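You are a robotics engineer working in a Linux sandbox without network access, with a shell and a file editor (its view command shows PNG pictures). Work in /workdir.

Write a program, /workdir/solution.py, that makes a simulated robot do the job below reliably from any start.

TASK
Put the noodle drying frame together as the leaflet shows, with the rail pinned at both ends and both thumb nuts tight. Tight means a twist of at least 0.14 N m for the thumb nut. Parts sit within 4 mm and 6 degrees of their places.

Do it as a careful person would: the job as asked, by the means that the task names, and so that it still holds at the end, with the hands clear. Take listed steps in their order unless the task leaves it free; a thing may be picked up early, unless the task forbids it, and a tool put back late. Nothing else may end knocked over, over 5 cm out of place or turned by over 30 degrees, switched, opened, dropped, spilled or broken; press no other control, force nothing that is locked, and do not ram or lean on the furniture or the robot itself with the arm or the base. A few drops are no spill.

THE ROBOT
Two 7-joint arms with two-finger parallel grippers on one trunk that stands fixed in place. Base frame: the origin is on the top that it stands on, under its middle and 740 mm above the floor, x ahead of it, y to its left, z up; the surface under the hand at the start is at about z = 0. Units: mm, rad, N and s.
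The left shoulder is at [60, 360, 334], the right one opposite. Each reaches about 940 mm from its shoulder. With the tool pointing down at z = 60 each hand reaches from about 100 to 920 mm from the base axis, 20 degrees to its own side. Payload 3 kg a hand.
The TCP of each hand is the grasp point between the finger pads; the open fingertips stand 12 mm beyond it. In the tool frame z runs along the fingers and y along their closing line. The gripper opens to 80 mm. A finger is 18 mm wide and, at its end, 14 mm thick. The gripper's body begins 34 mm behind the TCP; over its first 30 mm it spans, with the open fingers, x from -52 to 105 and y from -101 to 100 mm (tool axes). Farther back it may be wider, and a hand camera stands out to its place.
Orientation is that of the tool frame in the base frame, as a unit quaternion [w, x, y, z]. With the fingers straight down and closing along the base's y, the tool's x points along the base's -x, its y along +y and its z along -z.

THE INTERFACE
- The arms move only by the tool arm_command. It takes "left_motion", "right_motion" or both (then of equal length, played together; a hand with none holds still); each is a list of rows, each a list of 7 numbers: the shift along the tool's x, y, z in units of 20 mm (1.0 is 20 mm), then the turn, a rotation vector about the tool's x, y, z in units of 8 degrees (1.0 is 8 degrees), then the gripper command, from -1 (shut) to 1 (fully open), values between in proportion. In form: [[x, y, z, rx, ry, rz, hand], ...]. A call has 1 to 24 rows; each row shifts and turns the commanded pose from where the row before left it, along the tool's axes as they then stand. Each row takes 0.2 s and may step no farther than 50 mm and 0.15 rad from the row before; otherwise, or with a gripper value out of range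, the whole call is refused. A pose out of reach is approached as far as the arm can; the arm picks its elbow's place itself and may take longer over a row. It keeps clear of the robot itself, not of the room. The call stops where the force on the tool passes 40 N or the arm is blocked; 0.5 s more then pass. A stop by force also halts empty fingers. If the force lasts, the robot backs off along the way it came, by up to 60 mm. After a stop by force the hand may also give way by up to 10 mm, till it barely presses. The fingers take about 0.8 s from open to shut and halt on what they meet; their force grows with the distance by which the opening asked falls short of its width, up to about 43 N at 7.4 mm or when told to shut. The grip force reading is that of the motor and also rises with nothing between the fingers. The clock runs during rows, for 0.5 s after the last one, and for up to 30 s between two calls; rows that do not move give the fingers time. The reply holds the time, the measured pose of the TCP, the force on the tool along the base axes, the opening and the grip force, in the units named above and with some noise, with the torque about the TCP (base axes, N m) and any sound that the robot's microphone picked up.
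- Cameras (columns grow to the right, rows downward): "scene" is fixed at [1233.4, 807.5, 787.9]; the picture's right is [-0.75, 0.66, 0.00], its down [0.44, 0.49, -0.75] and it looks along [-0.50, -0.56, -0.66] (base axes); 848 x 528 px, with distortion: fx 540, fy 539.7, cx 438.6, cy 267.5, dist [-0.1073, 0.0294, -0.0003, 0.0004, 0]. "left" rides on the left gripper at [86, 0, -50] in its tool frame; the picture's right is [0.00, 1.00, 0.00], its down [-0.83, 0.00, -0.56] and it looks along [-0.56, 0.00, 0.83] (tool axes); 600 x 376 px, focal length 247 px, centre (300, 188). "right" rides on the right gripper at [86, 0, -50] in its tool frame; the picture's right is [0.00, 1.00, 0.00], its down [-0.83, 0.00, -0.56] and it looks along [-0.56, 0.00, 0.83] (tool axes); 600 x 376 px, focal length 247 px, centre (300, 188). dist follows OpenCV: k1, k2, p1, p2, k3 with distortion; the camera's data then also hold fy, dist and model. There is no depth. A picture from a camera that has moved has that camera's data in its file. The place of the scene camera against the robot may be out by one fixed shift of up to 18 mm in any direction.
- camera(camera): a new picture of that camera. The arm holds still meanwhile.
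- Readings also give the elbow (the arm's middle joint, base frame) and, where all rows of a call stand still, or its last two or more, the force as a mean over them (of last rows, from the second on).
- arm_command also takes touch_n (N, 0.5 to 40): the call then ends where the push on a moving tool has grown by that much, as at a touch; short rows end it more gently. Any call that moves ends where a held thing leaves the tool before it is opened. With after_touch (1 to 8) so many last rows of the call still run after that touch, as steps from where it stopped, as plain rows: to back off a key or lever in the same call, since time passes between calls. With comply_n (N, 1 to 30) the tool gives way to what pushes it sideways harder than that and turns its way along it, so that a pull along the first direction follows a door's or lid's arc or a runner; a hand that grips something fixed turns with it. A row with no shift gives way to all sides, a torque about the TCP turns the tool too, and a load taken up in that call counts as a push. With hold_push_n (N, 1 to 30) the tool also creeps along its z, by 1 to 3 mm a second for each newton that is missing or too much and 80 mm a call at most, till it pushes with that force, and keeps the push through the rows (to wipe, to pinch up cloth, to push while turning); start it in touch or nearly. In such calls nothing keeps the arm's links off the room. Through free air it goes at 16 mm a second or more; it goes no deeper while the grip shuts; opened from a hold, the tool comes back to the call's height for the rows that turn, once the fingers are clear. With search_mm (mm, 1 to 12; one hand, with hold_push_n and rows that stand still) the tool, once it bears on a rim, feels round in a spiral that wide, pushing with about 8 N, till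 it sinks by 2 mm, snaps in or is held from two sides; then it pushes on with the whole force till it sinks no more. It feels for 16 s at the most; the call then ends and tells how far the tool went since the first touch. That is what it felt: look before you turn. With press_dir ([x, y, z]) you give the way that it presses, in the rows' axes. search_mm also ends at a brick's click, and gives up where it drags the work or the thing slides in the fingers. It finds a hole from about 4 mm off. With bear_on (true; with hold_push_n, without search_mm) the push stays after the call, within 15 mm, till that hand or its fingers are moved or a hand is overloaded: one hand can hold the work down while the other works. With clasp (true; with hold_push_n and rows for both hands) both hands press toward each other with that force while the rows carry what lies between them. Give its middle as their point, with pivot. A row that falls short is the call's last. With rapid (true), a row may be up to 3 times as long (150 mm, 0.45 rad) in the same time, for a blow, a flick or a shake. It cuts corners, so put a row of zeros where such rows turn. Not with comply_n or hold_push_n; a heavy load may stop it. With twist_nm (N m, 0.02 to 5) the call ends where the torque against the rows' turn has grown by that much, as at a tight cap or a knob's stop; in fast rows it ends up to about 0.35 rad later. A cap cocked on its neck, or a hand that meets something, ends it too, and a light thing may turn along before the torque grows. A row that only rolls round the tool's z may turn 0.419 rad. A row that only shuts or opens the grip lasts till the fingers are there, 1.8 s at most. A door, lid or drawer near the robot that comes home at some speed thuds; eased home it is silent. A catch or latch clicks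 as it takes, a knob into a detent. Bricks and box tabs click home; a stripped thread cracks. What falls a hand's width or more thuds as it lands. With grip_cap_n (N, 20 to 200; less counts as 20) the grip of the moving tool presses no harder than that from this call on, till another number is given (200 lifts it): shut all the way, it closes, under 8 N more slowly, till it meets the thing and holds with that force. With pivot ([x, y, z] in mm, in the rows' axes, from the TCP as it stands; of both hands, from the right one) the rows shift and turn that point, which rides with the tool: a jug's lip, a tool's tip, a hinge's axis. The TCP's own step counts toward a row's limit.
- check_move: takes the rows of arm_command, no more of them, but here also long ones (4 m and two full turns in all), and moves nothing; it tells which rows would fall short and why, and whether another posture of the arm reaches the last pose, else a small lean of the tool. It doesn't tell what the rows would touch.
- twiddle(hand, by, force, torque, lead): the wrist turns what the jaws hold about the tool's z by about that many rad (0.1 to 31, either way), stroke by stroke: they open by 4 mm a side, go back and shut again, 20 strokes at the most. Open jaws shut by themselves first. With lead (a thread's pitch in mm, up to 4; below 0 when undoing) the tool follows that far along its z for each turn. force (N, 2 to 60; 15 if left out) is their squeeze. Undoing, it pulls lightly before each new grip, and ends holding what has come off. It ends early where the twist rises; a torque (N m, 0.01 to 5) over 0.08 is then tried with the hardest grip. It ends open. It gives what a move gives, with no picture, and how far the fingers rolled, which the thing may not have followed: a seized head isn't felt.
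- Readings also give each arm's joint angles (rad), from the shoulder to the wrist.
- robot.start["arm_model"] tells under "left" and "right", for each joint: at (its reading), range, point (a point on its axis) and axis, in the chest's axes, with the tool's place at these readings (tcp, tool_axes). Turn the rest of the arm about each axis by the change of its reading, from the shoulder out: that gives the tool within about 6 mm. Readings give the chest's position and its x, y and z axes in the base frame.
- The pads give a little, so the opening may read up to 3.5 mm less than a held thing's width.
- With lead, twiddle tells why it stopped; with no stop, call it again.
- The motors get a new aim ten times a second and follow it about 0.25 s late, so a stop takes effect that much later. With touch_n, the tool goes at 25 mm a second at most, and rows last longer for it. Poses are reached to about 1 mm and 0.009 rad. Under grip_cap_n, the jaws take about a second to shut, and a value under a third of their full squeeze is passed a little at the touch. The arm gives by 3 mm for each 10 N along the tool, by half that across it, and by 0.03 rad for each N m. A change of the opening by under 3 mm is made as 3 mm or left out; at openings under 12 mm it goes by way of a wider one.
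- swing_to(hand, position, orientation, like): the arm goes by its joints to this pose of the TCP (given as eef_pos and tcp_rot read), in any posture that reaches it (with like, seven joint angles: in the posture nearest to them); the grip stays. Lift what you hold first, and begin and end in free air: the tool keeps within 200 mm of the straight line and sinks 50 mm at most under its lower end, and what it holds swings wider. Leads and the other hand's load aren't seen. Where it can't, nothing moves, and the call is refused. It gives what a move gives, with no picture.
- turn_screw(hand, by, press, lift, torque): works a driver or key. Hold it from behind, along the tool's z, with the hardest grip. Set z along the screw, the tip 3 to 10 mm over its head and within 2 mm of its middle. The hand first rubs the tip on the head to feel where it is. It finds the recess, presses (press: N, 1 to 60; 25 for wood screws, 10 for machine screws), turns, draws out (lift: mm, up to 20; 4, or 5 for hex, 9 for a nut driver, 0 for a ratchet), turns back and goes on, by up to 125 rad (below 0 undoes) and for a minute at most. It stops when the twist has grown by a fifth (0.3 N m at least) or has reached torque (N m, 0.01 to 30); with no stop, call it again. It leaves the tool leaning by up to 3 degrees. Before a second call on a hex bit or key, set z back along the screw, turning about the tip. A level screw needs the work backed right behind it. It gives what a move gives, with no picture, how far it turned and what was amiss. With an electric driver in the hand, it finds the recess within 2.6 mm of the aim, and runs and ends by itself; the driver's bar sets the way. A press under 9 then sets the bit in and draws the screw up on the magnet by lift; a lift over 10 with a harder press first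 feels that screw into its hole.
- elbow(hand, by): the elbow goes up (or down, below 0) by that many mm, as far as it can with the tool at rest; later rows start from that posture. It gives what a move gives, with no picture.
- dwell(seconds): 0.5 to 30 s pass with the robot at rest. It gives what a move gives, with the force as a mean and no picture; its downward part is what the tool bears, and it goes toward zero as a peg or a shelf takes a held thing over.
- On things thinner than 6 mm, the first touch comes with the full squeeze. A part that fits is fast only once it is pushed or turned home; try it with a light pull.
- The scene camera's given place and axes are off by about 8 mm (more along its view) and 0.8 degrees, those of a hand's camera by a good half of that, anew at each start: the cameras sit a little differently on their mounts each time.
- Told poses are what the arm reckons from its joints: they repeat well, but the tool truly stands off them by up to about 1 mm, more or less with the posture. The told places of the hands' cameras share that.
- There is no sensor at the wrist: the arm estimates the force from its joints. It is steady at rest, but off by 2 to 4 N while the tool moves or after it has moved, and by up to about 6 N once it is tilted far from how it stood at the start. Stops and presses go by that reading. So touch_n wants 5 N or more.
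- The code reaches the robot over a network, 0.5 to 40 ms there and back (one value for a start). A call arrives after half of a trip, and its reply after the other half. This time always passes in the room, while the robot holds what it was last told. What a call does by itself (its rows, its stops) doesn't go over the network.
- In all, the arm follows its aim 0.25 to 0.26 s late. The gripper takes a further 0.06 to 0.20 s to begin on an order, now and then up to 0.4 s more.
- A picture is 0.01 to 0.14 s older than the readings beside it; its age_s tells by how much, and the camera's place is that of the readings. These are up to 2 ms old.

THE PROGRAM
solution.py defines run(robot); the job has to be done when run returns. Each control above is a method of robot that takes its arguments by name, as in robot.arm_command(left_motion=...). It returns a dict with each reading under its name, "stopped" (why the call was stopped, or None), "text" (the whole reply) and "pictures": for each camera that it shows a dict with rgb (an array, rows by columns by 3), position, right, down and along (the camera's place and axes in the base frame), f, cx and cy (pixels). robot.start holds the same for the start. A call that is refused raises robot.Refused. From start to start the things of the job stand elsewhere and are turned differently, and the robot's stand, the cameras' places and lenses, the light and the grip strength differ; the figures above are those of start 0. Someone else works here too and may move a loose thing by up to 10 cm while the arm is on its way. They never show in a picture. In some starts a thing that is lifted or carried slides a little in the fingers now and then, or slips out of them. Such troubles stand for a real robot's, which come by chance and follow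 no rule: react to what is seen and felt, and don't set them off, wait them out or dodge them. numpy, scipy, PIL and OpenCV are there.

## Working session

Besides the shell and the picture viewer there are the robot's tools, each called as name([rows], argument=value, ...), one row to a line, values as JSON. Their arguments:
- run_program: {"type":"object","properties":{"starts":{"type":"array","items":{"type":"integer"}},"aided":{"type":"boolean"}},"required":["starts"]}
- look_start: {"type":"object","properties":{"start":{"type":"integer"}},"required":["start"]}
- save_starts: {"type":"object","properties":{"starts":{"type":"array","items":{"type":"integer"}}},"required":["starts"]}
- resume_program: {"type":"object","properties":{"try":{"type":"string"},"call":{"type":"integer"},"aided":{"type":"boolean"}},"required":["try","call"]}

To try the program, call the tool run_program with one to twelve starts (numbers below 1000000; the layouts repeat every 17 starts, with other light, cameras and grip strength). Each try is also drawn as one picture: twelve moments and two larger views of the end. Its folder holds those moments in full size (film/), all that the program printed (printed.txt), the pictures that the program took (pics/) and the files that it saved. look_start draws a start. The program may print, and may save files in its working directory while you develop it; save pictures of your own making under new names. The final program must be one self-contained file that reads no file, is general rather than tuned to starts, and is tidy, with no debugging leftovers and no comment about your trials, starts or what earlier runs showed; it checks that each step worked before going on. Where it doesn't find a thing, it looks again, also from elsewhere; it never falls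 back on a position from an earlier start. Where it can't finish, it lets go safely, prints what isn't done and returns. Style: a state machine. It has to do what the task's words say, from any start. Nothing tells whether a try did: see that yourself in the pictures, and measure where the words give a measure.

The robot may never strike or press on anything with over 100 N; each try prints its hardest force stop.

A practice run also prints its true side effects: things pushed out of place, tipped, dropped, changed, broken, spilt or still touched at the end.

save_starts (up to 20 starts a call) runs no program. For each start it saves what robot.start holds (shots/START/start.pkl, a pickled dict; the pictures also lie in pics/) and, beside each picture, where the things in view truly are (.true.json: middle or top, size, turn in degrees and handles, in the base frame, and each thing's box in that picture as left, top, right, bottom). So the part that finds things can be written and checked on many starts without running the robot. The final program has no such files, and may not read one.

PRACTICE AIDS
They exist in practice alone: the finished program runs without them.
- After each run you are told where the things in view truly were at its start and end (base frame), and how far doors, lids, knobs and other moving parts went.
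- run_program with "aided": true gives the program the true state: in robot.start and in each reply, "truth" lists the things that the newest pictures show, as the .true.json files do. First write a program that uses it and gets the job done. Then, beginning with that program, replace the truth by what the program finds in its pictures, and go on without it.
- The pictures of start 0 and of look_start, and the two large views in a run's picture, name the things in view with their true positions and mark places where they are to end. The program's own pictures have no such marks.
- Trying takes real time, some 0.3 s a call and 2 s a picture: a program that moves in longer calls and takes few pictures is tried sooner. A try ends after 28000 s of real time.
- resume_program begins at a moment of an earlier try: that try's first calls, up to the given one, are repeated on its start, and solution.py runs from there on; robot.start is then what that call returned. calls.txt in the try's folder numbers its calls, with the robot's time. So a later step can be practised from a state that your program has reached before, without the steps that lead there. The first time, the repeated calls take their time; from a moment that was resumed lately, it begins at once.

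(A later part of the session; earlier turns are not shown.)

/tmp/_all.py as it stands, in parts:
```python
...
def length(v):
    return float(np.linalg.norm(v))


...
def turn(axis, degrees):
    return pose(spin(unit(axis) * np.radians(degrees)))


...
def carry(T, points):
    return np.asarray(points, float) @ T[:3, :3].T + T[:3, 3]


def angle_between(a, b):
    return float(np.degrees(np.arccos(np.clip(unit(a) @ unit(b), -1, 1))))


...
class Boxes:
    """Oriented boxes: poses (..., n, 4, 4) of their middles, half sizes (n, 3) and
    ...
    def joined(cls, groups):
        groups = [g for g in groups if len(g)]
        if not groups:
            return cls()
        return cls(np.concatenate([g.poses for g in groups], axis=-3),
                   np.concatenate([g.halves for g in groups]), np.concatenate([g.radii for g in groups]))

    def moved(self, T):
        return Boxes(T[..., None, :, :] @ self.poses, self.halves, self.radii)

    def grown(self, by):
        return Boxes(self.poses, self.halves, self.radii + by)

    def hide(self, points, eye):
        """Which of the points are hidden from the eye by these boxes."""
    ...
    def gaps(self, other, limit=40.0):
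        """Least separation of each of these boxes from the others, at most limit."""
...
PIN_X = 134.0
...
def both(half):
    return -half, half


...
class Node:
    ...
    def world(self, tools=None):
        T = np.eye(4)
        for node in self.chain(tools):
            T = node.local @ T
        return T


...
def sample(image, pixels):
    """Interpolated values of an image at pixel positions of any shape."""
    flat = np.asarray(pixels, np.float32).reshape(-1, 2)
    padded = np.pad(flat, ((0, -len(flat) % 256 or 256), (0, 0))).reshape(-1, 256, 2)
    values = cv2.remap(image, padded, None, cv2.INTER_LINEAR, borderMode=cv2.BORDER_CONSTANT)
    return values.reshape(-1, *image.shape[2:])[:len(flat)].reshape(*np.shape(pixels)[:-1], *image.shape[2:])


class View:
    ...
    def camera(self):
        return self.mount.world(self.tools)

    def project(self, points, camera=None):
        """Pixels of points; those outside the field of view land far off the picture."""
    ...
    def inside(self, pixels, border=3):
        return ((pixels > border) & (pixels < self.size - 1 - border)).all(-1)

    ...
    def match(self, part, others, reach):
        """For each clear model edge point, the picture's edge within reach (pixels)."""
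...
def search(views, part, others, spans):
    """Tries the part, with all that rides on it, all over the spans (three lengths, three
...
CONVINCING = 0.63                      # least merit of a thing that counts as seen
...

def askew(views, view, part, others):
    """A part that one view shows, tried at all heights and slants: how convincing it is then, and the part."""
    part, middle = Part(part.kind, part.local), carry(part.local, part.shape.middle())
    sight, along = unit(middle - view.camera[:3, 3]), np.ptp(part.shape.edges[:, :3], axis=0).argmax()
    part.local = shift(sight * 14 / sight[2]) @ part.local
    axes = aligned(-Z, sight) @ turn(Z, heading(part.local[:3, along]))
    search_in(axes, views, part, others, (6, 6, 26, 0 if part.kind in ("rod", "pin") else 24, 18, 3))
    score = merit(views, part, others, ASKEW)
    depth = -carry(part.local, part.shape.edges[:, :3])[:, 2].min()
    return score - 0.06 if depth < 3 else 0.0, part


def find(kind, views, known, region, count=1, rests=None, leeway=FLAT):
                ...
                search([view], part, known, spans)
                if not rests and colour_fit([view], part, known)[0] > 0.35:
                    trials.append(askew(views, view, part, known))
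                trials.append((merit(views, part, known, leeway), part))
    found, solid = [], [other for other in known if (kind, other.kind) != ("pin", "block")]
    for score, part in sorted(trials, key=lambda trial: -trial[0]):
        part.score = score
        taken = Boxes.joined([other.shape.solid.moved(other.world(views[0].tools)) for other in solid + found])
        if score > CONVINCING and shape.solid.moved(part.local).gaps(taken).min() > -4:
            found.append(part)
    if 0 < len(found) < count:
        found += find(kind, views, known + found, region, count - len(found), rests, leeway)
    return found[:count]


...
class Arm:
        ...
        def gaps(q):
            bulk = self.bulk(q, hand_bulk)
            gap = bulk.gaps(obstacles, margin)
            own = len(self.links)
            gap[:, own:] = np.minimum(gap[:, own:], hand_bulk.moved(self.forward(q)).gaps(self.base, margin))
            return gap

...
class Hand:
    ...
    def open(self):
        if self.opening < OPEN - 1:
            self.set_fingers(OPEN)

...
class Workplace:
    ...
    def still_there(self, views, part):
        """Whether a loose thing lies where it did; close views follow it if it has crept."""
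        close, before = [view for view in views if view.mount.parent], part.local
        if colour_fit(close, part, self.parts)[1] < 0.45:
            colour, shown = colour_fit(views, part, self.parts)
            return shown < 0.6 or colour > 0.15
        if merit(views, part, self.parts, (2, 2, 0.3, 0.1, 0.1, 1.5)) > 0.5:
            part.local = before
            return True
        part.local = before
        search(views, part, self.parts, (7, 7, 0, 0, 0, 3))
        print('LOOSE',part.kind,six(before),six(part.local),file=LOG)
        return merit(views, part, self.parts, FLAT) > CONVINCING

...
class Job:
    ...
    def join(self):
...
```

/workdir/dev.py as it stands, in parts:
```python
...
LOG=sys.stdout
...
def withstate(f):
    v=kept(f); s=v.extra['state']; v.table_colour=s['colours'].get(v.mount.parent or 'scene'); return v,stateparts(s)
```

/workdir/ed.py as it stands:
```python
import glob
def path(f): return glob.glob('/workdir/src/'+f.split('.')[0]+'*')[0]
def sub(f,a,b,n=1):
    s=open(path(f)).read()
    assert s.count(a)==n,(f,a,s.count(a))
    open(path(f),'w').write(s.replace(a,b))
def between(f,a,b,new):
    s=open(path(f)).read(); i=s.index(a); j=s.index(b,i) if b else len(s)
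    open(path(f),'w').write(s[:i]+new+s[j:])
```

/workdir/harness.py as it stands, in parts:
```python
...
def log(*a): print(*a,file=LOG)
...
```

```bash
cd /workdir && sed -n 241,460p src/i_joining.py; cat src/j_job.py
```

```text
        stopped = hand.glide(*tools(path[3:-2], aside), *tools(path[-2:-1]), step=1.6, touch_n=12)
        print('entered',slot.kind,bool(stopped),(inverse(slot.seat()) @ hand.pose @ part.local)[:3,3].round(1),hand.force,file=LOG)
        if not stopped and height() < path[-2][2, 3] + 1.5:
            hand.glide(shift(0, 0, -0.8) @ tools(path)[-1], step=4, touch_n=10)
            print('home',(inverse(slot.seat()) @ hand.pose @ part.local)[:3,3].round(1),hand.force,file=LOG)
            if height() < entry.end + 2.5:
                return
        hand.glide(shift(0, 0, entry.hover - height()) @ hand.aim, tools(path)[0], step=8)
    raise Trouble(f"the {slot.kind} does not go in")


def leave_in(place, hand, slot, part, height=0.0):
    """Lets go of a part that is in its slot, so high over the seat, and checks that it sits there."""
    if slot.kind == "pin":
        slot.host.fill(slot.host.part)
    slot.fill(part, shift(0, 0, height))
    slot.settled = slot.kind != "nut"
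    let_go(hand, 5 if slot.kind == "rod" else 10)
    hand.open()
    views = place.close_views() + [place.picture("scene")]
    result = measure_frame(place, views, hand, {part: np.add(PLAY[part.kind], (0, 0, 2, 0, 0, 0))})
    print('seated',part.kind,six(inverse(slot.offset)@part.local),'host',six(slot.host.part.local),file=LOG)
    if result.under(0.5, part) or length(slot.error() - height * Z) > 4.5:
        raise Trouble(f"the {part.kind} does not sit in its place")


def reach_for(place, slot):
    """Takes a hand to over a part that is in the frame, from where it can take it to its goal."""
    part, plans = slot.part, []
    for plan in pick_options(place, part, HANDLING[slot.kind].seated):
        end = slot.goal() @ plan.grip
        route = [part.world() @ plan.grip, end, end @ shift(0, 0, -RETREAT)]
        plan.cost += best_route(plan.hand, [route], plan.opening, place.obstacles([part]), plan.joints)[0]
        plans += [plan] if np.isfinite(plan.cost) else []
    if not plans:
        raise NoRoom(f"no hand can get at the {slot.kind} in the frame")
    plan = min(plans, key=lambda plan: plan.cost)
    approach(place, plan)
    if measure_frame(place, [place.picture(plan.hand.name), place.picture("scene")], plan.hand).under(0.5, part):
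        raise Trouble(f"the {slot.kind} is not where it was")
    print('REACH',slot.kind,plan.hand.name,round(plan.cost,2),slot.error(),six(plan.grip),file=LOG)
    return plan


def set_right(place, slot):
    """Takes hold of a part that is in the frame, and slides it to its place."""
    plan = reach_for(place, slot)
    take_hold(place, plan)
    plan.hand.glide(slot.goal() @ inverse(slot.part.world()) @ plan.hand.aim, step=4, touch_n=20, rest=1)
    leave_in(place, plan.hand, slot, slot.part)


def tighten(place, slot):
    """Turns a nut that is on its stud down till the twist has twice risen to what is asked."""
    plan, nut, stops = reach_for(place, slot), slot.part, 0
    hand = plan.hand
    descend(place, plan)
    for _ in range(10):
        reply = hand.call("twiddle", hand=hand.name, by=4 * np.pi, lead=PITCH, torque=TIGHT)
        hand.aim, hand.opening = hand.pose, hand.gap
        if hand.gap < plan.width - 5:
            raise Trouble("the fingers have lost the nut")
        rolled = reply.get("fingers rolled", 0.0)
        slot.fill(nut, shift(0, 0, max(0, slot.error()[2] - PITCH * rolled / (2 * np.pi))))
        measure_frame(place, [place.picture(hand.name)], hand)
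        print('  screwed',rolled,slot.error(),[t[1] for t in truths(place.robot,'nut')],file=LOG)
        stops = stops + 1 if "twist" in (reply["stopped"] or "") and (not stops or rolled < 1) else 0
        if stops >= 2 and slot.error()[2] < 1.5:
            slot.settled = True
            hand.glide(shift(0, 0, RETREAT) @ hand.aim, step=12)
            return
        upright = aligned(hand.aim[:3, 2], -Z) @ hand.aim
        hand.glide(pose(upright[:3, :3], (nut.world() @ plan.grip)[:3, 3]), step=3, rest=1)
    raise Trouble("the nut does not get tight")


def thread_rail(place, hand, slot):
    """Slides the held rail through both windows while the other hand watches from the far end."""
    part, watcher = hand.load, place.other(hand)
    way = END_FOR_END[bring(place, hand, paths_to(slot))]
    line = slot.seat() @ way
    place.unseen = part.shape.hull.moved(line)
    place.aim_camera(watcher, line[:3, 3], [slanted(heading(-line[:3, 0]) + aside, slant)
                                            for aside in (-55, -35, 35, 55) for slant in (75, 60)], 300)
    place.unseen = Boxes()

    def rail_at(x=None):
        """The point of the rail's axis that is so far along its place, else its tip."""
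        rail = inverse(slot.seat() @ way) @ hand.pose @ part.local
        return carry(rail, (RAIL_END if x is None else x - rail[0, 3]) * X)

    def look():
        views = place.close_views() + [place.picture("scene")]
        check_grip(place, hand, views)
        measure_frame(place, views, hand, {part: PIVOTING})
        part.anchor = part.local
        print('  look tip',rail_at(),'w1',rail_at(-POST_X)[1:],'inhand',six(part.local),'plank',six(place.plank.local),file=LOG)

    def move_tip(*tip):
        """Once the rail is well through the first window, it is steered about that."""
        bearing = np.r_[-POST_X, np.clip(rail_at(-POST_X)[1:], -2, 2)]
        rail = shift(tip) @ aligned(X, tip - bearing if tip[0] > 0 else X) @ shift(-RAIL_END, 0, 0)
        return hand.glide(slot.seat() @ way @ rail @ inverse(part.local), step=8, rest=1)

    def slides_to(*tip):
        """Moves the tip on; tells whether the frame stayed where it was."""
        before = place.plank.local
        stopped = move_tip(*tip)
        look()
        return not stopped and length((place.plank.local - before)[:2, 3]) < 2.5

    def passes(face):
        for aside in NUDGES:
            aim = np.array(aside) * 1.5
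            for _ in range(3):
                slides_to(face - 20, *aim)
                slides_to(face - 6, *aim)
                if length(rail_at()[1:] - aim) < 1.1:
                    break
            if slides_to(face + 11, *aim):
                return True
        return False

    try:
        look()
        if not (passes(-POST_X - 8) and all(slides_to(x, 0, 0) or slides_to(x + 5, 0, 0) for x in (-70, -20, 35))
                and passes(POST_X - 8)):
            raise Trouble("the rail does not go through the windows")
    except Trouble:
        move_tip(-POST_X - 45, 0, 0)
        raise
    move_tip(RAIL_END - RAIL_SHORT, 0, 0)
    slot.fill(part, way @ shift(-RAIL_SHORT, 0, 0) @ way)
    slot.settled = False
    let_go(hand, 14)


# ----------------------------------------------------------------------------
# Checking the frame
# ----------------------------------------------------------------------------

def look_at_frame(place):
    """Pictures of the frame from over both of its ends and from the scene camera."""
    frame, views = place.plank.local, []
    for side in both(1):
        outward = side * frame[:3, 0]
        directions = [slanted(heading(-outward) + aside, slant) for aside in (-40, 0, 40) for slant in (25, 40)]
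        for hand in sorted(place.hands.values(), key=lambda h: (h.parked, -h.side * outward[1])):
            with contextlib.suppress(NoRoom):
                place.park(place.other(hand))
                views.append(place.view_of(hand, carry(frame, (side * 40, 0, 170)), directions, 300))
                break
    return views + [place.picture("scene")]


def locate_frame(place, views):
    """Finds the plank, with all that is on it, also where it has been moved."""
    plank, before, frame = place.plank, place.plank.local, with_riders(place, place.plank)

    def share():
        return fit(views, frame, {plank: FLAT}, place.parts).share(*frame)

    trials = [(share(), plank.local)]
    if trials[0][0] < 0.7:
        others = [part for part in place.parts if part not in frame]
        seen = [T for view in views for _, T in guesses(view, plank.shape, pose(), around(before, 150), others, 2)]
        for T in [before] + seen:
            plank.local = T if T[:3, 0] @ before[:3, 0] > 0 else T @ turn(Z, 180)
            search(views, plank, place.parts, (30, 30, 0, 0, 0, 5))
            trials.append((share(), plank.local))
        print('LOCATE',six(before),[(round(t[0],2),six(t[1])[[0,1,5]].tolist()) for t in trials],file=LOG)
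    score, plank.local = max(trials, key=lambda trial: trial[0])
    if score < 0.5:
        plank.local = before
        raise Trouble("the plank is not in view")


def inspect_frame(place, slots):
    """Measures the frame afresh. Empties the slots that have lost their parts, and fills
    those in which a missing part turns out to be."""
    height = max(corners(p.shape.hull.moved(p.world()))[..., 2].max() for p in with_riders(place, place.plank))
    room = Boxes.spanning((both(210), both(160), (0, height))).moved(place.plank.local)
    place.unseen = Boxes.joined([slab(50), room])
    views = look_at_frame(place)
    place.unseen = Boxes()
    locate_frame(place, views)
    for slot in slots:
        if slot.part and slot.kind in ("rod", "rail"):
            search(views, slot.part, place.parts, (45, 0, 0, 0, 0, 0))
    result = measure_frame(place, views)
    place.check_loose(views)
    for slot in reversed(slots):
        if slot.part and len(with_riders(place, slot.part)) == 1:
            colour, shown = colour_fit(views, slot.part, place.parts)
            print('  inspect',slot.kind,six(inverse(slot.offset)@slot.part.local),round(result.share(slot.part),2),round(result.amount(slot.part)),np.round([colour,shown],2),file=LOG)
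            if shown > 0.3 and (colour < 0.25 or result.under(0.25 / colour, slot.part)):
                place.forget(slot.part)
                slot.part = None
    for slot in slots:
        if not slot.part and slot.host.part and place.missing(slot.kind):
            part = Part(slot.kind, slot.offset, slot.host.part)
            along, up = 45 * (slot.kind in ("rod", "rail")), 7 * (slot.kind == "nut")
            search(views, part, place.parts, (along, 0, up, 0, 0, 0))
            if merit(views, part, place.parts, PLAY[slot.kind]) > 0.75:
                print('FOUND IN SLOT',slot.kind,file=LOG)
                slot.fill(part, inverse(slot.offset) @ part.local)
                slot.settled = slot.kind != "nut"
                place.parts.append(part)
# ----------------------------------------------------------------------------
# The job as a state machine: each state does one step and returns the next state
# ----------------------------------------------------------------------------

class Job:
    PATIENCE = 8        # troubles in a row after which the job is given up
    STEPS = 400         # and states in all

    def __init__(self, robot):
        self.robot, self.place = robot, Workplace(robot)
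        self.slots, self.slot, self.plan = [], None, None
        self.troubles, self.inspected = 0, False

    def run(self, state):
        for _ in range(self.STEPS):
            try:
                print('STATE',state.__name__,file=LOG)
                state = state()
            except (Trouble, self.robot.Refused) as trouble:
                print(f"Trouble: {trouble}.")
                print('TROUBLE',trouble,file=LOG)
                self.troubles += 1
                state = self.recover if self.troubles <= self.PATIENCE else None
            if not state:
                break
        self.finish()

    def holder(self):
        return next((hand for hand in self.place.hands.values() if hand.load), None)

    def survey(self):
        self.place.survey(self.troubles)
        self.slots, self.troubles = frame_slots(self.place.plank), 0
        return self.choose

    def choose(self):
        """Decides what is to be done next."""
        place, empty = self.place, [slot for slot in self.slots if not slot.part]
        if self.holder():
            return self.join if self.slot in empty and self.troubles < 2 else self.put_aside
        if place.last_seen is not None or any(place.missing(slot.kind) for slot in empty):
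            place.seek()
        self.slot = next((slot for slot in self.slots if slot.part and not slot.settled), None)
        if self.slot:
            return self.settle
        if not empty:
            return None if self.inspected else self.inspect
        self.plan = empty == self.slots and len(place.moved) < 10 and plan_fetching(place)
        if not self.plan:
            self.plan, self.slot = plan_step(place, [slot for slot in empty if slot.kind == empty[0].kind])
        print('PLAN',self.plan.part.kind,self.plan.hand.name,round(self.plan.cost,2),self.plan.part.local[:3,3],six(self.plan.grip),self.plan.rest is not None and self.plan.rest[:3,3],'cpu',round(_time.process_time(),1),file=LOG)
        return self.pick

    def pick(self):
        pick_up(self.place, self.plan)
        return self.join if self.slot else self.relay

    def relay(self):
        set_down(self.place, self.holder(), [self.plan.rest])
        self.troubles = 0
        return self.choose

    def put_aside(self):
        if self.holder():
            put_aside(self.place, self.holder())
        return self.choose

    def join(self):
        place, hand, slot = self.place, self.holder(), self.slot
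        self.inspected = False
        place.park(place.other(hand))
        check_grip(place, hand, [place.picture(hand.name)])
        if slot.kind == "rail":
            thread_rail(place, hand, slot)
        else:
            lower_into(place, hand, slot)
            leave_in(place, hand, slot, hand.load, ENTRIES[slot.kind].end)
        self.troubles = 0
        return self.choose

    def settle(self):
        """Tightens a nut, or slides another part to its place."""
        self.inspected = False
        if self.slot.kind == "nut":
            tighten(self.place, self.slot)
        else:
            self.slot.settled = True
            set_right(self.place, self.slot)
        self.troubles = 0
        return self.choose

    def check_hands(self):
        """Gives up what has slipped out of the fingers, and opens them where they are shut on something else."""
        self.place.read(self.robot.dwell(seconds=1))
        for hand in self.place.hands.values():
            if hand.load and hand.gap < 3:
                self.place.forget(hand.load)
                hand.load = None
            elif hand.load:
                hand.held_width = min(hand.held_width, hand.gap + 3)
            elif hand.opening == 0 and hand.gap > 3:
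                hand.set_fingers(hand.gap + 8)

    def recover(self):
        """Frees the hands after a trouble; then all is looked at afresh."""
        self.check_hands()
        if not self.slots:
            return self.survey
        self.place.unseen = Boxes()
        for hand in self.place.hands.values():
            if not hand.load and not hand.parked:
                self.place.back_off(hand)
        return self.inspect

    def inspect(self):
        """Looks the frame over and marks what has to be set right."""
        inspect_frame(self.place, self.slots)
        for slot in self.slots:
            if slot.part and length(slot.error()) > ASTRAY and HANDLING[slot.kind].seated and slot.corrections < 3:
                print('ASTRAY',slot.kind,slot.error(),file=LOG)
                slot.settled = False
                slot.corrections += 1
        self.inspected = True
        return self.choose

    def finish(self):
        """Puts down what is still held, clears the hands away and tells how far the job is done."""
        parking = [functools.partial(self.place.park, hand) for hand in self.place.hands.values()]
        for step in [self.check_hands, self.put_aside, *parking]:
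            try:
                step()
            except (Trouble, self.robot.Refused) as trouble:
                print(f"Trouble: {trouble}.")
        undone = [slot.kind for slot in self.slots if not (slot.part and slot.settled and length(slot.error()) < 4)]
        if undone or not self.slots:
            print("Not done:", ", ".join(undone) or "all of it")
        else:
            print("The frame is together." if self.inspected else "Not done: the last check of the frame")


def run(robot):
    job = Job(robot)
    job.run(job.survey)
```

```bash
cd /workdir && sed -n 165,210p src/b_shapes.py; cat harness.py; cat dev.py; cat off.py; cat ll.sh sm.sh xj.py
```

```text
            taper = b * u + 0.4 * a * X
            for x, half, neighbour in ((RAIL_END, tip, a * X), (body, 10, b * u)):
                middle = a * x * X + half * b * u
                s.edge(middle - half * v, middle + half * v, neighbour, taper)
        s.ring(shift(a * PIN_X, 0, 10 * b), 4.6, (0, b), (0, b))
    s.fill((both(body), both(10), both(10)), (both(RAIL_END), both(tip), both(tip)))
    s.hull = Boxes.spanning((both(RAIL_END), both(10), both(10)))
    return s


def arm_shape():
    s, half, bevel = Shape("arm", "brown"), 6.6, 2.0
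    side, lands = [(108, 0), (108, ARM_TOP - bevel), (108 - bevel, ARM_TOP)], [108 - bevel]
    for y in NOTCHES[:2:-1]:
        side += [(y + half + bevel, ARM_TOP), (y + half, ARM_TOP - bevel), (y + half, NOTCH_FLOOR),
                 (y - half, NOTCH_FLOOR), (y - half, ARM_TOP - bevel), (y - half - bevel, ARM_TOP)]
        lands += [y + half + bevel, y - half - bevel]
    side[-2:] = [(NOTCHES[3] - half, ARM_TOP)]
    s.prism(mirrored(side), (Y, Z, X), -14, 14)
    s.prism(rectangle(8.5, 10.5), (X, Y, Z), 0, ARM_TOP, hole=True)
    for sign in both(1):
        s.fill((both(14), (sign * 10.5, sign * 108), (0, NOTCH_FLOOR)),
               (both(14), (sign * 10.5, sign * (NOTCHES[3] - half)), (0, ARM_TOP)),
               ((sign * 8.5, sign * 14), both(10.5), (0, ARM_TOP)),
               *[(both(14), (sign * a, sign * b), (0, ARM_TOP)) for a, b in zip(lands[:-1:2], lands[1::2])])
    s.hull = Boxes.spanning((both(14), both(108), (0, ARM_TOP)))
    return s


def pin_shape():
    s = Shape("pin", "red")
    s.lathe([(0, -SHANK), (3.2, -SHANK), (4, 0.9 - SHANK), (4, 0), (8, 0), (9, 1), (9, 15), (6, 20), (0, 20)])
    s.hull = Boxes.spanning((both(4), both(4), (-SHANK, 0)), (both(8.5), both(8.5), (0, 20)))
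    return s


def nut_shape():
    s = Shape("nut", "brass")
    s.lathe([(0, 0), (7, 0), (7, 5.5), (12.5, 5.5), (12.5, NUT_TOP - 1), (11.5, NUT_TOP), (0, NUT_TOP)])
    s.ring(shift(0, 0, NUT_TOP - 0.8), 3.1, (0, 1), (0, 1))
    s.hull = Boxes.spanning((both(12), both(12), (0, NUT_TOP)))
    return s


def rod_shape():
    s = Shape("rod", "pale")
import pickle,time as _time
np.set_printoptions(precision=2,suppress=True,linewidth=200)
LOG=open('log.txt','w',buffering=1)
def log(*a): print(*a,file=LOG)
class Spy:
    def __init__(s,robot): s._r=robot; s.start=robot.start; s.Refused=robot.Refused; s.n=0; s.truth={}; s.time=0; s.last=robot.start; s.note(robot.start)
    def note(s,r):
        if r.get('truth'): s.lasttruth=r['truth']
    def __getattr__(s,k):
        f=getattr(s._r,k)
        def g(**a):
            try: r=f(**a)
            except s.Refused as e:
                log('REFUSED',k,e,np.round(a.get('position',0)),np.round(a.get('like',0),2),s.last.get(a.get('hand','left')+'_joint angles')); raise
            s.n+=1; s.note(r)
            if k=='camera':
                log(f'#{s.n} camera',a['camera']); s.pic=r['pictures'][a['camera']]
            else:
                before,s.last=s.last,r
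                h=a.get('hand') or ('left' if 'left_motion' in a else 'right')
                ex={x:(np.round(y,2).tolist() if isinstance(y,(list,float)) else y) for x,y in a.items() if x not in('hand','position','orientation','like','left_motion','right_motion')}
                if k=='arm_command': ex['rows']=len(a[h+'_motion'])
                if k=='swing_to':
                    ex['dq']=round(float(np.abs(np.array(a['like'])-r[h+'_joint angles']).max()),3)
                    if ex['dq']>0.06: log('  SWING from',before[h+'_joint angles'],'like',np.round(a['like'],2),'to',np.round(a['position']),'got',r[h+'_joint angles'])
                log(f"#{s.n} t={r['time']:.1f} {k[:5]} {h[0]} {r[h+'_eef_pos']} F{r[h+'_ft_force']} gap {r[h+'_finger_gap']}",ex,('STOP '+r['stopped'].split('): ')[-1][:34]) if r['stopped'] else '')
                extra=[l for l in r['text'].split('\n') if l and not l.startswith(('left_','right_','time','chest','truth','stopped','left joints allow','right joints allow','stops so far'))]
                if extra: log('    ',' | '.join(extra)[:400])
            return r
        return g
def keep(view,name,**more):
    d=dict(rgb=view.rgb,focal=view.focal,centre=view.centre,dist=view.distortion,mount=view.mount.local,owner=view.mount.parent,tools={k:n.local for k,n in view.tools.items()},bulk=(view.bulk.poses,view.bulk.halves,view.bulk.radii),**more)
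    pickle.dump(d,open(name+'.pkl','wb'))
import base64,zlib
_N=[0]
_oldpic=Workplace.picture
def _pic(self,camera):
    v=_oldpic(self,camera); _N[0]+=1; v.name=f'v{_N[0]:03d}{camera[0]}'; log('   =',v.name); VIEWS.append((v,self)); return v
VIEWS=[]
Workplace.picture=_pic
def dump_state(w):
    idx={id(p):k for k,p in enumerate(w.parts)}
    return dict(parts=[(p.kind,p.local.copy(),idx.get(id(p.parent),p.parent if isinstance(p.parent,str) else None),{k:v for k,v in vars(p).items() if k not in('kind','local','parent','shape')}) for p in w.parts],
        hands={n:dict(mount=h.mount.local,told=h.told_mount,aim=h.aim,opening=h.opening,parked=h.parked,held=h.held_width,load=idx.get(id(h.load))) for n,h in w.hands.items()},scene=w.scene_mount.local,colours=w.table_colours,bare=None if w.bare_table is None else np.packbits(w.bare_table),top=w.table_top)
def flush():
    for v,w in VIEWS: keep(v,v.name,state=dump_state(w))
    VIEWS.clear()
_oldcall=Hand.call
def _call(self,control,**a):
    flush(); return _oldcall(self,control,**a)
Hand.call=_call
def checkpoint(w,name,**more):
    r=w.robot; st={k:v for k,v in r.start.items() if k not in('pictures','truth','text')}
    st['pictures']={c:{k:v for k,v in p.items() if k!='rgb'} for c,p in r.start['pictures'].items()}
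    pickle.dump(dict(state=dump_state(w),start=st,call=r.n,last={k:v for k,v in r.last.items() if k not in('pictures','truth','text')},**more),open(f'ck_{name}.pkl','wb')); log('CHECKPOINT',name,'call',r.n,'cpu',round(_time.process_time(),1))
def load_state(w,s):
    w.parts=[Part(k,T) for k,T,_,_ in s['parts']]
    for p,(_,_,par,ex) in zip(w.parts,s['parts']): p.parent=w.parts[par] if isinstance(par,int) else par; vars(p).update(ex)
    for p in w.parts:
        if p.parent is not None and p.anchor is None: p.anchor=p.local if isinstance(p.parent,str) else shift(np.sign(p.local[0,3])*POST_X,0,PLANK_TOP)
    w.plank=next((p for p in w.parts if p.kind=='plank'),None)
    for n,d in s['hands'].items():
        h=w.hands[n]; h.mount.local,h.told_mount,h.aim,h.opening,h.parked=d['mount'],d['told'],d['aim'],d['opening'],d['parked']; h.held_width=d.get('held',0); h.load=None if d['load'] is None else w.parts[d['load']]
    w.scene_mount.local=s['scene']; w.table_colours=s['colours']; w.unseen=Boxes()
    G=ground(REACH,4)
    if 'top' in s: w.bare_table=np.unpackbits(s['bare'])[:G[...,0].size].reshape(G.shape[:2])>0; w.table_top=s['top']
    else:
        O=ground(((150,980),(-800,900)),4); b=np.unpackbits(s['bare'])[:O[...,0].size].reshape(O.shape[:2]); w.table_top=np.percentile(O[b>0][:,:2],(.7,99.3),axis=0).T
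        w.bare_table=cv2.medianBlur(sample(b,(G[...,:2]-(150,-800))/4),3)>0
def resumed(robot):
    ck=pickle.loads(zlib.decompress(base64.b64decode(CK))); robot.start=ck['start']; robot.n=ck['call']; robot.last=ck['last']
    w=Workplace(robot); w.read(ck['last']); load_state(w,ck['state']); _N[0]=ck['call']; return w,ck
def slots_of(w):
    slots=frame_slots(w.plank)
    for s in slots:
        if s.host.part is not None:
            c=[p for p in w.parts if p.kind==s.kind and isinstance(p.parent,Part) and length(p.world()[:3,3]-s.seat()[:3,3])<(30 if s.kind=='rail' else 14)]
            if c and s.kind=='rail' and c[0].local[0,0]<0 and not any(p.parent is c[0] for p in w.parts): c[0].attach(c[0].parent,c[0].local@turn(Z,180))
            s.part=c[0] if c else None; s.settled=bool(c) and length(s.error())<4
    return slots
def truths(robot,*names): return [(t['name'],t['centre'],{k:v for k,v in t.items() if k not in('name','centre','box','size')}) for t in getattr(robot,'lasttruth',[]) if any(n in t['name'] for n in names)]
def six(T): return np.r_[T[:3,3],np.degrees(spin_of(T))].round(2)
_oldread=Workplace.read
TRACK=[]
def _read(self,reply):
    _oldread(self,reply); TRACK.append((getattr(self.robot,'n',0),{n:(h.joints,h.gap) for n,h in self.hands.items()}))
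    if 'leant' in reply.get('text','') or reply.get('stopped'):
        for n,h in self.hands.items():
            g=h.arm.link_bulk(h.joints).gaps(self.obstacles(),60)
            if g.min()<30: log('   near',n,h.joints.tolist(),g.round(0))
Workplace.read=_read
def shares(result):
    parts=list(dict.fromkeys(m.part for m in result.matches)); out={}
    for p in parts:
        if result.expected(p)>3: out.setdefault(p.kind,[]).append('%.2f/%d'%(result.share(p),result.expected(p)))
    return ' '.join(k+' '+','.join(v) for k,v in out.items())
_oldmeasure=measure_frame
def measure_frame(*a,**k):
    r=_oldmeasure(*a,**k); log('  fit',shares(r)); return r
import glob,os,pickle,json,sys
LOG=sys.stdout
_src=''.join(open(f).read()+'\n\n' for f in sorted(glob.glob('/workdir/src/*.py')))
open('/tmp/_all.py','w').write(_src)
exec(compile(_src,'/tmp/_all.py','exec'))
np.set_printoptions(precision=2,suppress=True,linewidth=170)
def pk(f): return pickle.load(open(f,'rb'))['pic']
def load(i): return pickle.load(open(f'/workdir/shots/{i}/start.pkl','rb'))
def truth(i):
    d={}
    for c in ('scene','left','right'):
        for t in json.load(open(f'/workdir/shots/{i}/pics/000_{c}.true.json'))['things']:
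            d[(t['name'],tuple(t['centre']))]=t
    return [d[k] for k in sorted(d)]
def draw(view,parts,sc=2,crop=None):
    im=cv2.resize(view.rgb,None,fx=sc,fy=sc,interpolation=cv2.INTER_CUBIC)
    for p in parts:
        m=view.match(p,parts,1.5)
        px=view.project(carry(p.world(view.tools),m.points))
        for q,e in zip(px,m.errors):
            cv2.circle(im,tuple(int(round(x)) for x in (q+.5)*sc-.5),1,(0,255,0) if abs(e)<.5 else (255,255,0) if abs(e)<1 else (255,0,255),-1)
    if crop: im=im[crop[1]*sc:crop[3]*sc,crop[0]*sc:crop[2]*sc]
    return im
def save(ims,out='/workdir/v/a.png',cols=2):
    h=max(i.shape[0] for i in ims); w=max(i.shape[1] for i in ims)
    ims=[np.pad(i,((0,h-i.shape[0]+2),(0,w-i.shape[1]+2),(0,0))) for i in ims]
    while len(ims)%cols: ims.append(ims[0]*0)
    cv2.imwrite(out,np.vstack([np.hstack(ims[k:k+cols]) for k in range(0,len(ims),cols)])[...,::-1])
def face(view,T,o,eu,ev,u0,u1,v0,v1,s=10,grid=5):
    us=(np.arange(u0*s,u1*s)+0.)/s; vs=np.arange(v0*s,v1*s)/s
    V,U=np.meshgrid(vs,us,indexing='ij')
    P=carry(T,np.array(o,float)+U[...,None]*np.array(eu,float)+V[...,None]*np.array(ev,float))
    im=cv2.remap(view.rgb,view.project(P).astype('f4'),None,cv2.INTER_CUBIC)
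    ov=im.copy(); gu=range(int(np.ceil(u0/grid))*grid,int(u1),grid); gv=range(int(np.ceil(v0/grid))*grid,int(v1),grid)
    for u in gu: ov[:,int((u-u0)*s)]=(0,255,255)
    for v in gv: ov[int((v-v0)*s)]=(0,255,255)
    im=cv2.addWeighted(im,.7,ov,.3,0)
    for u in gu: cv2.putText(im,str(u),(int((u-u0)*s)+1,10),0,.35,(255,255,255),1)
    for v in gv: cv2.putText(im,str(v),(0,int((v-v0)*s)-1),0,.35,(255,255,255),1)
    return im
def kept(f,mounts=None):
    d=pickle.load(open(f,'rb')); mounts={} if mounts is None else mounts
    m=mounts.setdefault(d['owner'],Node(d['mount'],d['owner']))
    v=View(dict(rgb=d['rgb'],f=d['focal'][0],fy=d['focal'][1],cx=d['centre'][0]+.5,cy=d['centre'][1]+.5,dist=d['dist']),m,{k:Node(T) for k,T in d['tools'].items()},Boxes(*d['bulk']))
    v.name=os.path.basename(f)[:-4]; v.extra=d; return v
def fitin(im,w=540):
    return cv2.resize(im,(w,int(w*im.shape[0]/im.shape[1])),interpolation=cv2.INTER_AREA)
def stateparts(s):
    P=[Part(k,T) for k,T,_,_ in s['parts']]
    for p,(_,_,par,ex) in zip(P,s['parts']): p.parent=P[par] if isinstance(par,int) else par
    return P
def withstate(f):
    v=kept(f); s=v.extra['state']; v.table_colour=s['colours'].get(v.mount.parent or 'scene'); return v,stateparts(s)
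from dev import *
import time
_cwd=os.getcwd(); os.chdir('/tmp'); CK=None; exec(open('/workdir/harness.py').read()); os.chdir(_cwd); LOG=sys.stdout
class Fake: pass
def offline(f):
    ck=pickle.load(open(f,'rb')); r=Fake(); r.start=ck['start']; w=Workplace(r); w.read(ck['last']); load_state(w,ck['state']); return w
def why(hand,route,opening,obst):
    route=np.array(route); g=hand.arm.hand_bulk(opening).moved(route).gaps(obst,8)
    c,q=hand.arm.postures(route[None],obst,None,30); c2,q2=hand.arm.postures(route[None],Boxes(),None,30)
    return 'gaps',g.min(1).round(1),'box',g.argmin(1),'cost',c.round(2),'free',c2.round(2)
#!/bin/bash
# ll.sh run from to [width]
d=$(ls -d /workdir/runs/*$1 | tail -1)
sed -n "$2,$3p" $d/log.txt | grep -v -e " camera " | sed -E 's/(left|right) joints allow a turn[^]]*\]( \| )?//' | sed -E "s,np.float64,,g; s, +, ,g; s,\[ ,[,g; s,\. ,.0 ,g; s/\{'rows': ([0-9]+)\}/r\1/; s/\{'dq': [0-9.]+\}//; s/, / /g; s/'//g" | grep -v '^ *$' | cut -c1-${4:-200}
#!/bin/bash
# sm.sh glob : short summary of runs
for d in /workdir/runs/$1; do echo "== $(basename $d) $(grep -c . $d/calls.txt) calls, last ck $(grep CHECKPOINT $d/log.txt | tail -1 | cut -d' ' -f2-)"; grep -e JUDGE $d/log.txt; grep -A12 Traceback $d/printed.txt | tail -4; grep -n -e TROUBLE -e SLID -e LOOSE -e GONE -e SHIFTED -e ASTRAY -e SEEK -e "FOUND IN" -e LOCATE -e "LOST FRAME" -e "FRAME MOVED" -e REFUSED -e leant -e "STOP the arm" -e "entered [a-z]* True" -e sound -e thud $d/log.txt | sed -E 's/(left|right) joints allow a turn[^]]*\]( \| )?//; s, +, ,g' | cut -c1-${2:-170} | head -${3:-14}; done
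def judge(robot):
    things={}
    for c in ('left','right','scene'):
        for t in robot.camera(camera=c).get('truth') or []: things[(t['name'],tuple(t['centre']))]=t
    things=list(things.values()); pl=[t for t in things if 'plank' in t['name']]
    if not pl: return
    P=inverse(shift(*pl[0]['centre'][:2],0)@turn(Z,pl[0]['yaw']))
    places={'upright':[(s*116,0,118.5) for s in (-1,1)],'rail':[(0,0,97.5)],'pin':[(s*134,0,101.5) for s in (-1,1)],'arm':[(s*116,0,209) for s in (-1,1)],'nut':[(s*116,0,228) for s in (-1,1)],'rod':[(0,y,216.8) for y in NOTCHES]}
    out=[]
    for k,ps in places.items():
        c=np.array([carry(P,t['centre']) for t in things if t['name'].endswith(k)]).reshape(-1,3)
        out.append(k+' '+' '.join('%.1f'%np.linalg.norm(c-p,axis=1).min() if len(c) else '-' for p in ps))
    log('JUDGE',' | '.join(out),'t',robot.last['time'])
def run(robot):
    robot=Spy(robot)
    try:
        if CK:
            w,ck=resumed(robot); job=Job.__new__(Job); job.place=w; job.slots=slots_of(w); job.slot=job.plan=None; job.troubles=0; job.fetched=[]; job.inspected=False; job.robot=robot; state=job.choose
        else: job=Job(robot); state=job.survey
        old=Job.choose; seen=[None]
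        def choose(self):
            n=sum(s.part is not None for s in self.slots)
            if n!=seen[0]:
                if seen[0] is not None or not CK: checkpoint(self.place,'%02d'%n)
                seen[0]=n
            if n>=STOP and n<15 and all(s.settled for s in self.slots if s.part): return None
            return old(self)
        Job.choose=choose
        if CK: state=job.choose
        job.run(state)
        judge(robot)
    finally: flush()
```

```bash
cd /workdir && cat > e_.py <<'EOF'
from ed import *
sub('d_', '''def askew(views, view, part, others):''', '''def rolled_over(views, rail, others):
    """Whether close views show a rail's pin holes, as dark spots, in other faces than its pose has them."""
    votes = 0
    for view, end, normal in itertools.product(views, both(1), (Z, -Z, Y, -Y)):
        T, eye = rail.world(view.tools), view.camera[:3, 3]
        points = carry(T, np.outer(end * (PIN_X + np.array([3, 1.5, 0, -1.5, -3, -13, -16])), X) + 10 * normal)
        sight, pixels = eye - points[2], view.project(points)
        screens = Boxes.joined([view.bulk] + [o.shape.solid.grown(2).moved(o.world(view.tools))
                                              for o in others if o is not rail])
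        if (length(sight) < 450 and angle_between(sight, T[:3, :3] @ normal) < 62 and view.inside(pixels).all()
                and not screens.hide(points, eye).any()):
            red = sample(view.smooth, pixels)[:, 0]
            ratio = red[:5].min() / max(red[5:].min(), 1)
            print('  hole',view.mount.parent,end,normal,round(length(sight)),round(ratio,2),file=LOG)
            votes += (int(ratio < 0.55) - int(ratio > 0.8)) * (1 if normal[2] else -1)
    return votes < 0


def askew(views, view, part, others):''')
sub('d_', '''        if score > CONVINCING and shape.solid.moved(part.local).gaps(taken).min() > -4:
            found.append(part)
''', '''        if score > CONVINCING and shape.solid.moved(part.local).gaps(taken).min() > -4:
            if kind == "rail" and rolled_over(views, part, known):
                part.local = part.local @ turn(X, 90)
            found.append(part)
''')
sub('g_', '''        close, before = [view for view in views if view.mount.parent], part.local
        if colour_fit''', '''        close, before = [view for view in views if view.mount.parent], part.local
        if part.kind == "rail" and rolled_over(close, part, self.parts):
            return False
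        if colour_fit''')
EOF
python3 e_.py && cat > t_.py <<'EOF'
from dev import *
import re,io,contextlib
import dev
rows=[]
for d in sorted(glob.glob('runs/027_start*')):
    out=[]
    for f in sorted(glob.glob(d+'/v*.pkl'))[:140]:
        if f.endswith('s.pkl'): continue
        v,P=withstate(f)
        r=[p for p in P if p.kind=='rail' and p.parent is None]
        if not r: continue
        buf=io.StringIO(); dev.LOG=buf
        res=dev.rolled_over([v],r[0],P)
        t=buf.getvalue()
        if t:
            L=[(('z' if l.split('[')[1].split(']')[0].split()[2].strip('-') not in('0.',) else 'y')+l.split()[-1]) for l in t.strip().split('\n')]
            out.append(v.name[1:4]+':'+','.join(L)+('!' if res else ''))
    print(d[-8:],' '.join(out))
EOF
python3 t_.py
```

```text
7_start0 011:z0.16,z0.25 028:y0.17! 030:y0.06! 035:y0.15! 038:y0.09!
_start12 011:z0.19 021:z0.26,y1.06 029:z0.06
_start13 011:z0.23 012:z0.13 017:z0.21 020:z0.07 025:y0.9 027:y0.88 028:z0.18,y1.01 029:z0.23,y1.05 031:z0.07,y0.84 035:z0.16 043:y0.18,y0.17!
_start18 011:z0.14,z0.18 017:y0.95 020:z0.18 022:z0.19,z0.19 023:z0.19,z0.24 038:z0.27 039:z0.25,y1.25 044:z0.23 045:z0.23 047:z0.07
_start19 011:z0.17,z0.2 012:z0.16 022:y0.98 025:z0.25 026:z0.28,y0.98 034:z0.1
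_start20 011:z0.2 012:z0.15,y0.97 015:z0.25,y0.99 016:z0.3,y1.01 021:z0.23,y1.04 022:z0.26,y0.99 024:z0.11
_start22 011:z0.16,z0.19 012:z0.21,y1.0 015:z0.21 017:z0.16,z0.19 018:z0.21 020:z0.11,y1.04 025:z0.21 052:z0.08
_start23 011:z0.12,z0.18 012:z0.13 019:z0.29 020:z0.24 022:z0.19 023:z0.18,z0.15 025:y0.99 030:z0.17 035:y0.97 039:z0.35 044:z0.26,y0.99 045:z0.25,y1.0 047:z0.1
_start25 011:z0.16,z0.3 012:z0.06,y1.02 019:y1.12 020:y1.05 028:y1.18 034:z0.1
_start27 011:z0.18,z0.22 012:y0.97 017:z0.15 022:y0.9 026:z0.24 031:z0.22 032:z0.21,y0.93 034:z0.08 040:y0.18,y0.14!
7_start4 011:z0.09,z0.18 012:y1.03 017:z0.14,y1.06 056:z0.33
7_start9 011:z0.4 012:z0.21 017:y1.04 025:z0.35 030:z0.19 035:z0.16 038:z0.11 059:z0.09
```

```bash
cd /workdir && cat > t_.py <<'EOF'
import re,glob,numpy as np
for d in sorted(glob.glob('runs/027_start*')):
    t0=0; T={}; dq=[]
    for l in open(d+'/log.txt'):
        m=re.match(r'#\d+ t=([\d.]+) (\w+)',l)
        if m:
            t=float(m[1]); T.setdefault(m[2],[]).append(t-t0); t0=t
            q=re.search(r"'dq': ([\d.]+)",l)
            if q: dq.append(float(q[1]))
    print(d[-8:],{k:(len(v),round(sum(v)),round(float(np.min(v)),1),round(float(np.median(v)),1)) for k,v in T.items()},[x for x in dq if x>.08])
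EOF
python3 t_.py; ls -la --time-style=full-iso runs/027_start4/ | sed -n 2,8p; grep -c camera runs/027_start4/calls.txt; grep CHECKPOINT runs/027_start4/log.txt | tail -1
```

```text
7_start0 {'arm_c': (441, 787, 0.7, 1.7), 'swing': (292, 893, 0.7, 2.3), 'dwell': (18, 31, 1.5, 1.5)} [0.118, 0.083, 0.144, 0.197, 0.088, 0.111, 0.166, 0.145, 0.089]
_start12 {'arm_c': (197, 351, 0.7, 1.5), 'swing': (120, 371, 0.7, 2.1), 'dwell': (2, 6, 2.0, 3.2), 'twidd': (9, 327, 11.3, 42.1)} [0.094, 0.125, 0.137, 0.091]
_start13 {'arm_c': (409, 824, 0.7, 1.7), 'swing': (240, 730, 0.8, 2.4), 'dwell': (14, 22, 1.5, 1.5)} [0.736, 0.105, 0.122, 0.167, 0.118, 0.202]
_start18 {'arm_c': (239, 434, 0.4, 1.6), 'swing': (159, 563, 0.8, 2.3), 'dwell': (5, 13, 1.5, 1.6), 'twidd': (8, 334, 12.0, 49.9)} [0.188, 0.642, 0.122, 0.117, 0.167, 0.082, 0.131, 0.175, 0.097]
_start19 {'arm_c': (204, 376, 0.7, 1.6), 'swing': (115, 363, 0.8, 2.2), 'twidd': (10, 340, 11.6, 45.6), 'dwell': (1, 5, 4.6, 4.6)} [0.084]
_start20 {'arm_c': (223, 388, 0.7, 1.5), 'swing': (130, 426, 0.7, 2.3), 'dwell': (4, 9, 1.5, 1.5), 'twidd': (8, 333, 11.6, 50.2)} [0.172, 0.8, 0.133, 0.142]
_start22 {'arm_c': (299, 517, 0.7, 1.5), 'swing': (155, 563, 0.8, 2.3), 'dwell': (6, 43, 2.6, 4.4), 'twidd': (9, 341, 12.7, 41.9)} [0.081, 0.081, 0.118, 0.108, 0.109, 0.131]
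_start23 {'arm_c': (226, 409, 0.7, 1.5), 'swing': (135, 503, 0.7, 2.3), 'dwell': (4, 18, 1.5, 1.5), 'twidd': (9, 343, 11.4, 49.7)} [0.081]
_start25 {'arm_c': (232, 418, 0.7, 1.6), 'swing': (118, 386, 0.8, 2.2), 'twidd': (9, 352, 12.3, 49.7), 'dwell': (1, 5, 4.6, 4.6)} [0.084]
_start27 {'arm_c': (362, 690, 0.8, 1.7), 'swing': (190, 596, 0.9, 2.4), 'dwell': (14, 21, 1.5, 1.5)} [0.302, 0.081, 0.262, 0.085]
7_start4 {'arm_c': (233, 421, 0.7, 1.5), 'swing': (136, 469, 0.8, 2.4), 'twidd': (8, 321, 11.0, 48.3), 'dwell': (1, 4, 4.4, 4.4)} [0.151, 0.111, 0.203, 0.356, 0.099, 0.132]
7_start9 {'arm_c': (237, 428, 0.7, 1.5), 'swing': (136, 472, 0.7, 2.2), 'dwell': (2, 6, 1.5, 3.1), 'twidd': (9, 338, 11.8, 49.9)} [0.239, 0.088, 1.306, 0.114, 0.094, 0.126]
drwxr-xr-x  4 agent agent   12288 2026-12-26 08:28:06.094030236 +0000 .
drwxr-xr-x 69 agent agent    4096 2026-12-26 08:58:44.086097413 +0000 ..
-rw-r--r--  1 agent agent   12375 1970-01-01 00:00:00.000000000 +0000 calls.txt
-rw-r--r--  1 agent agent   24900 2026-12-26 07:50:40.001948143 +0000 ck_00.pkl
-rw-r--r--  1 agent agent   25231 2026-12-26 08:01:03.425709755 +0000 ck_01.pkl
-rw-r--r--  1 agent agent   25391 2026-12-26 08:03:43.943561177 +0000 ck_02.pkl
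-rw-r--r--  1 agent agent   25458 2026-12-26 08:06:17.155013675 +0000 ck_03.pkl
198
CHECKPOINT 15 call 563 cpu 212.8
```

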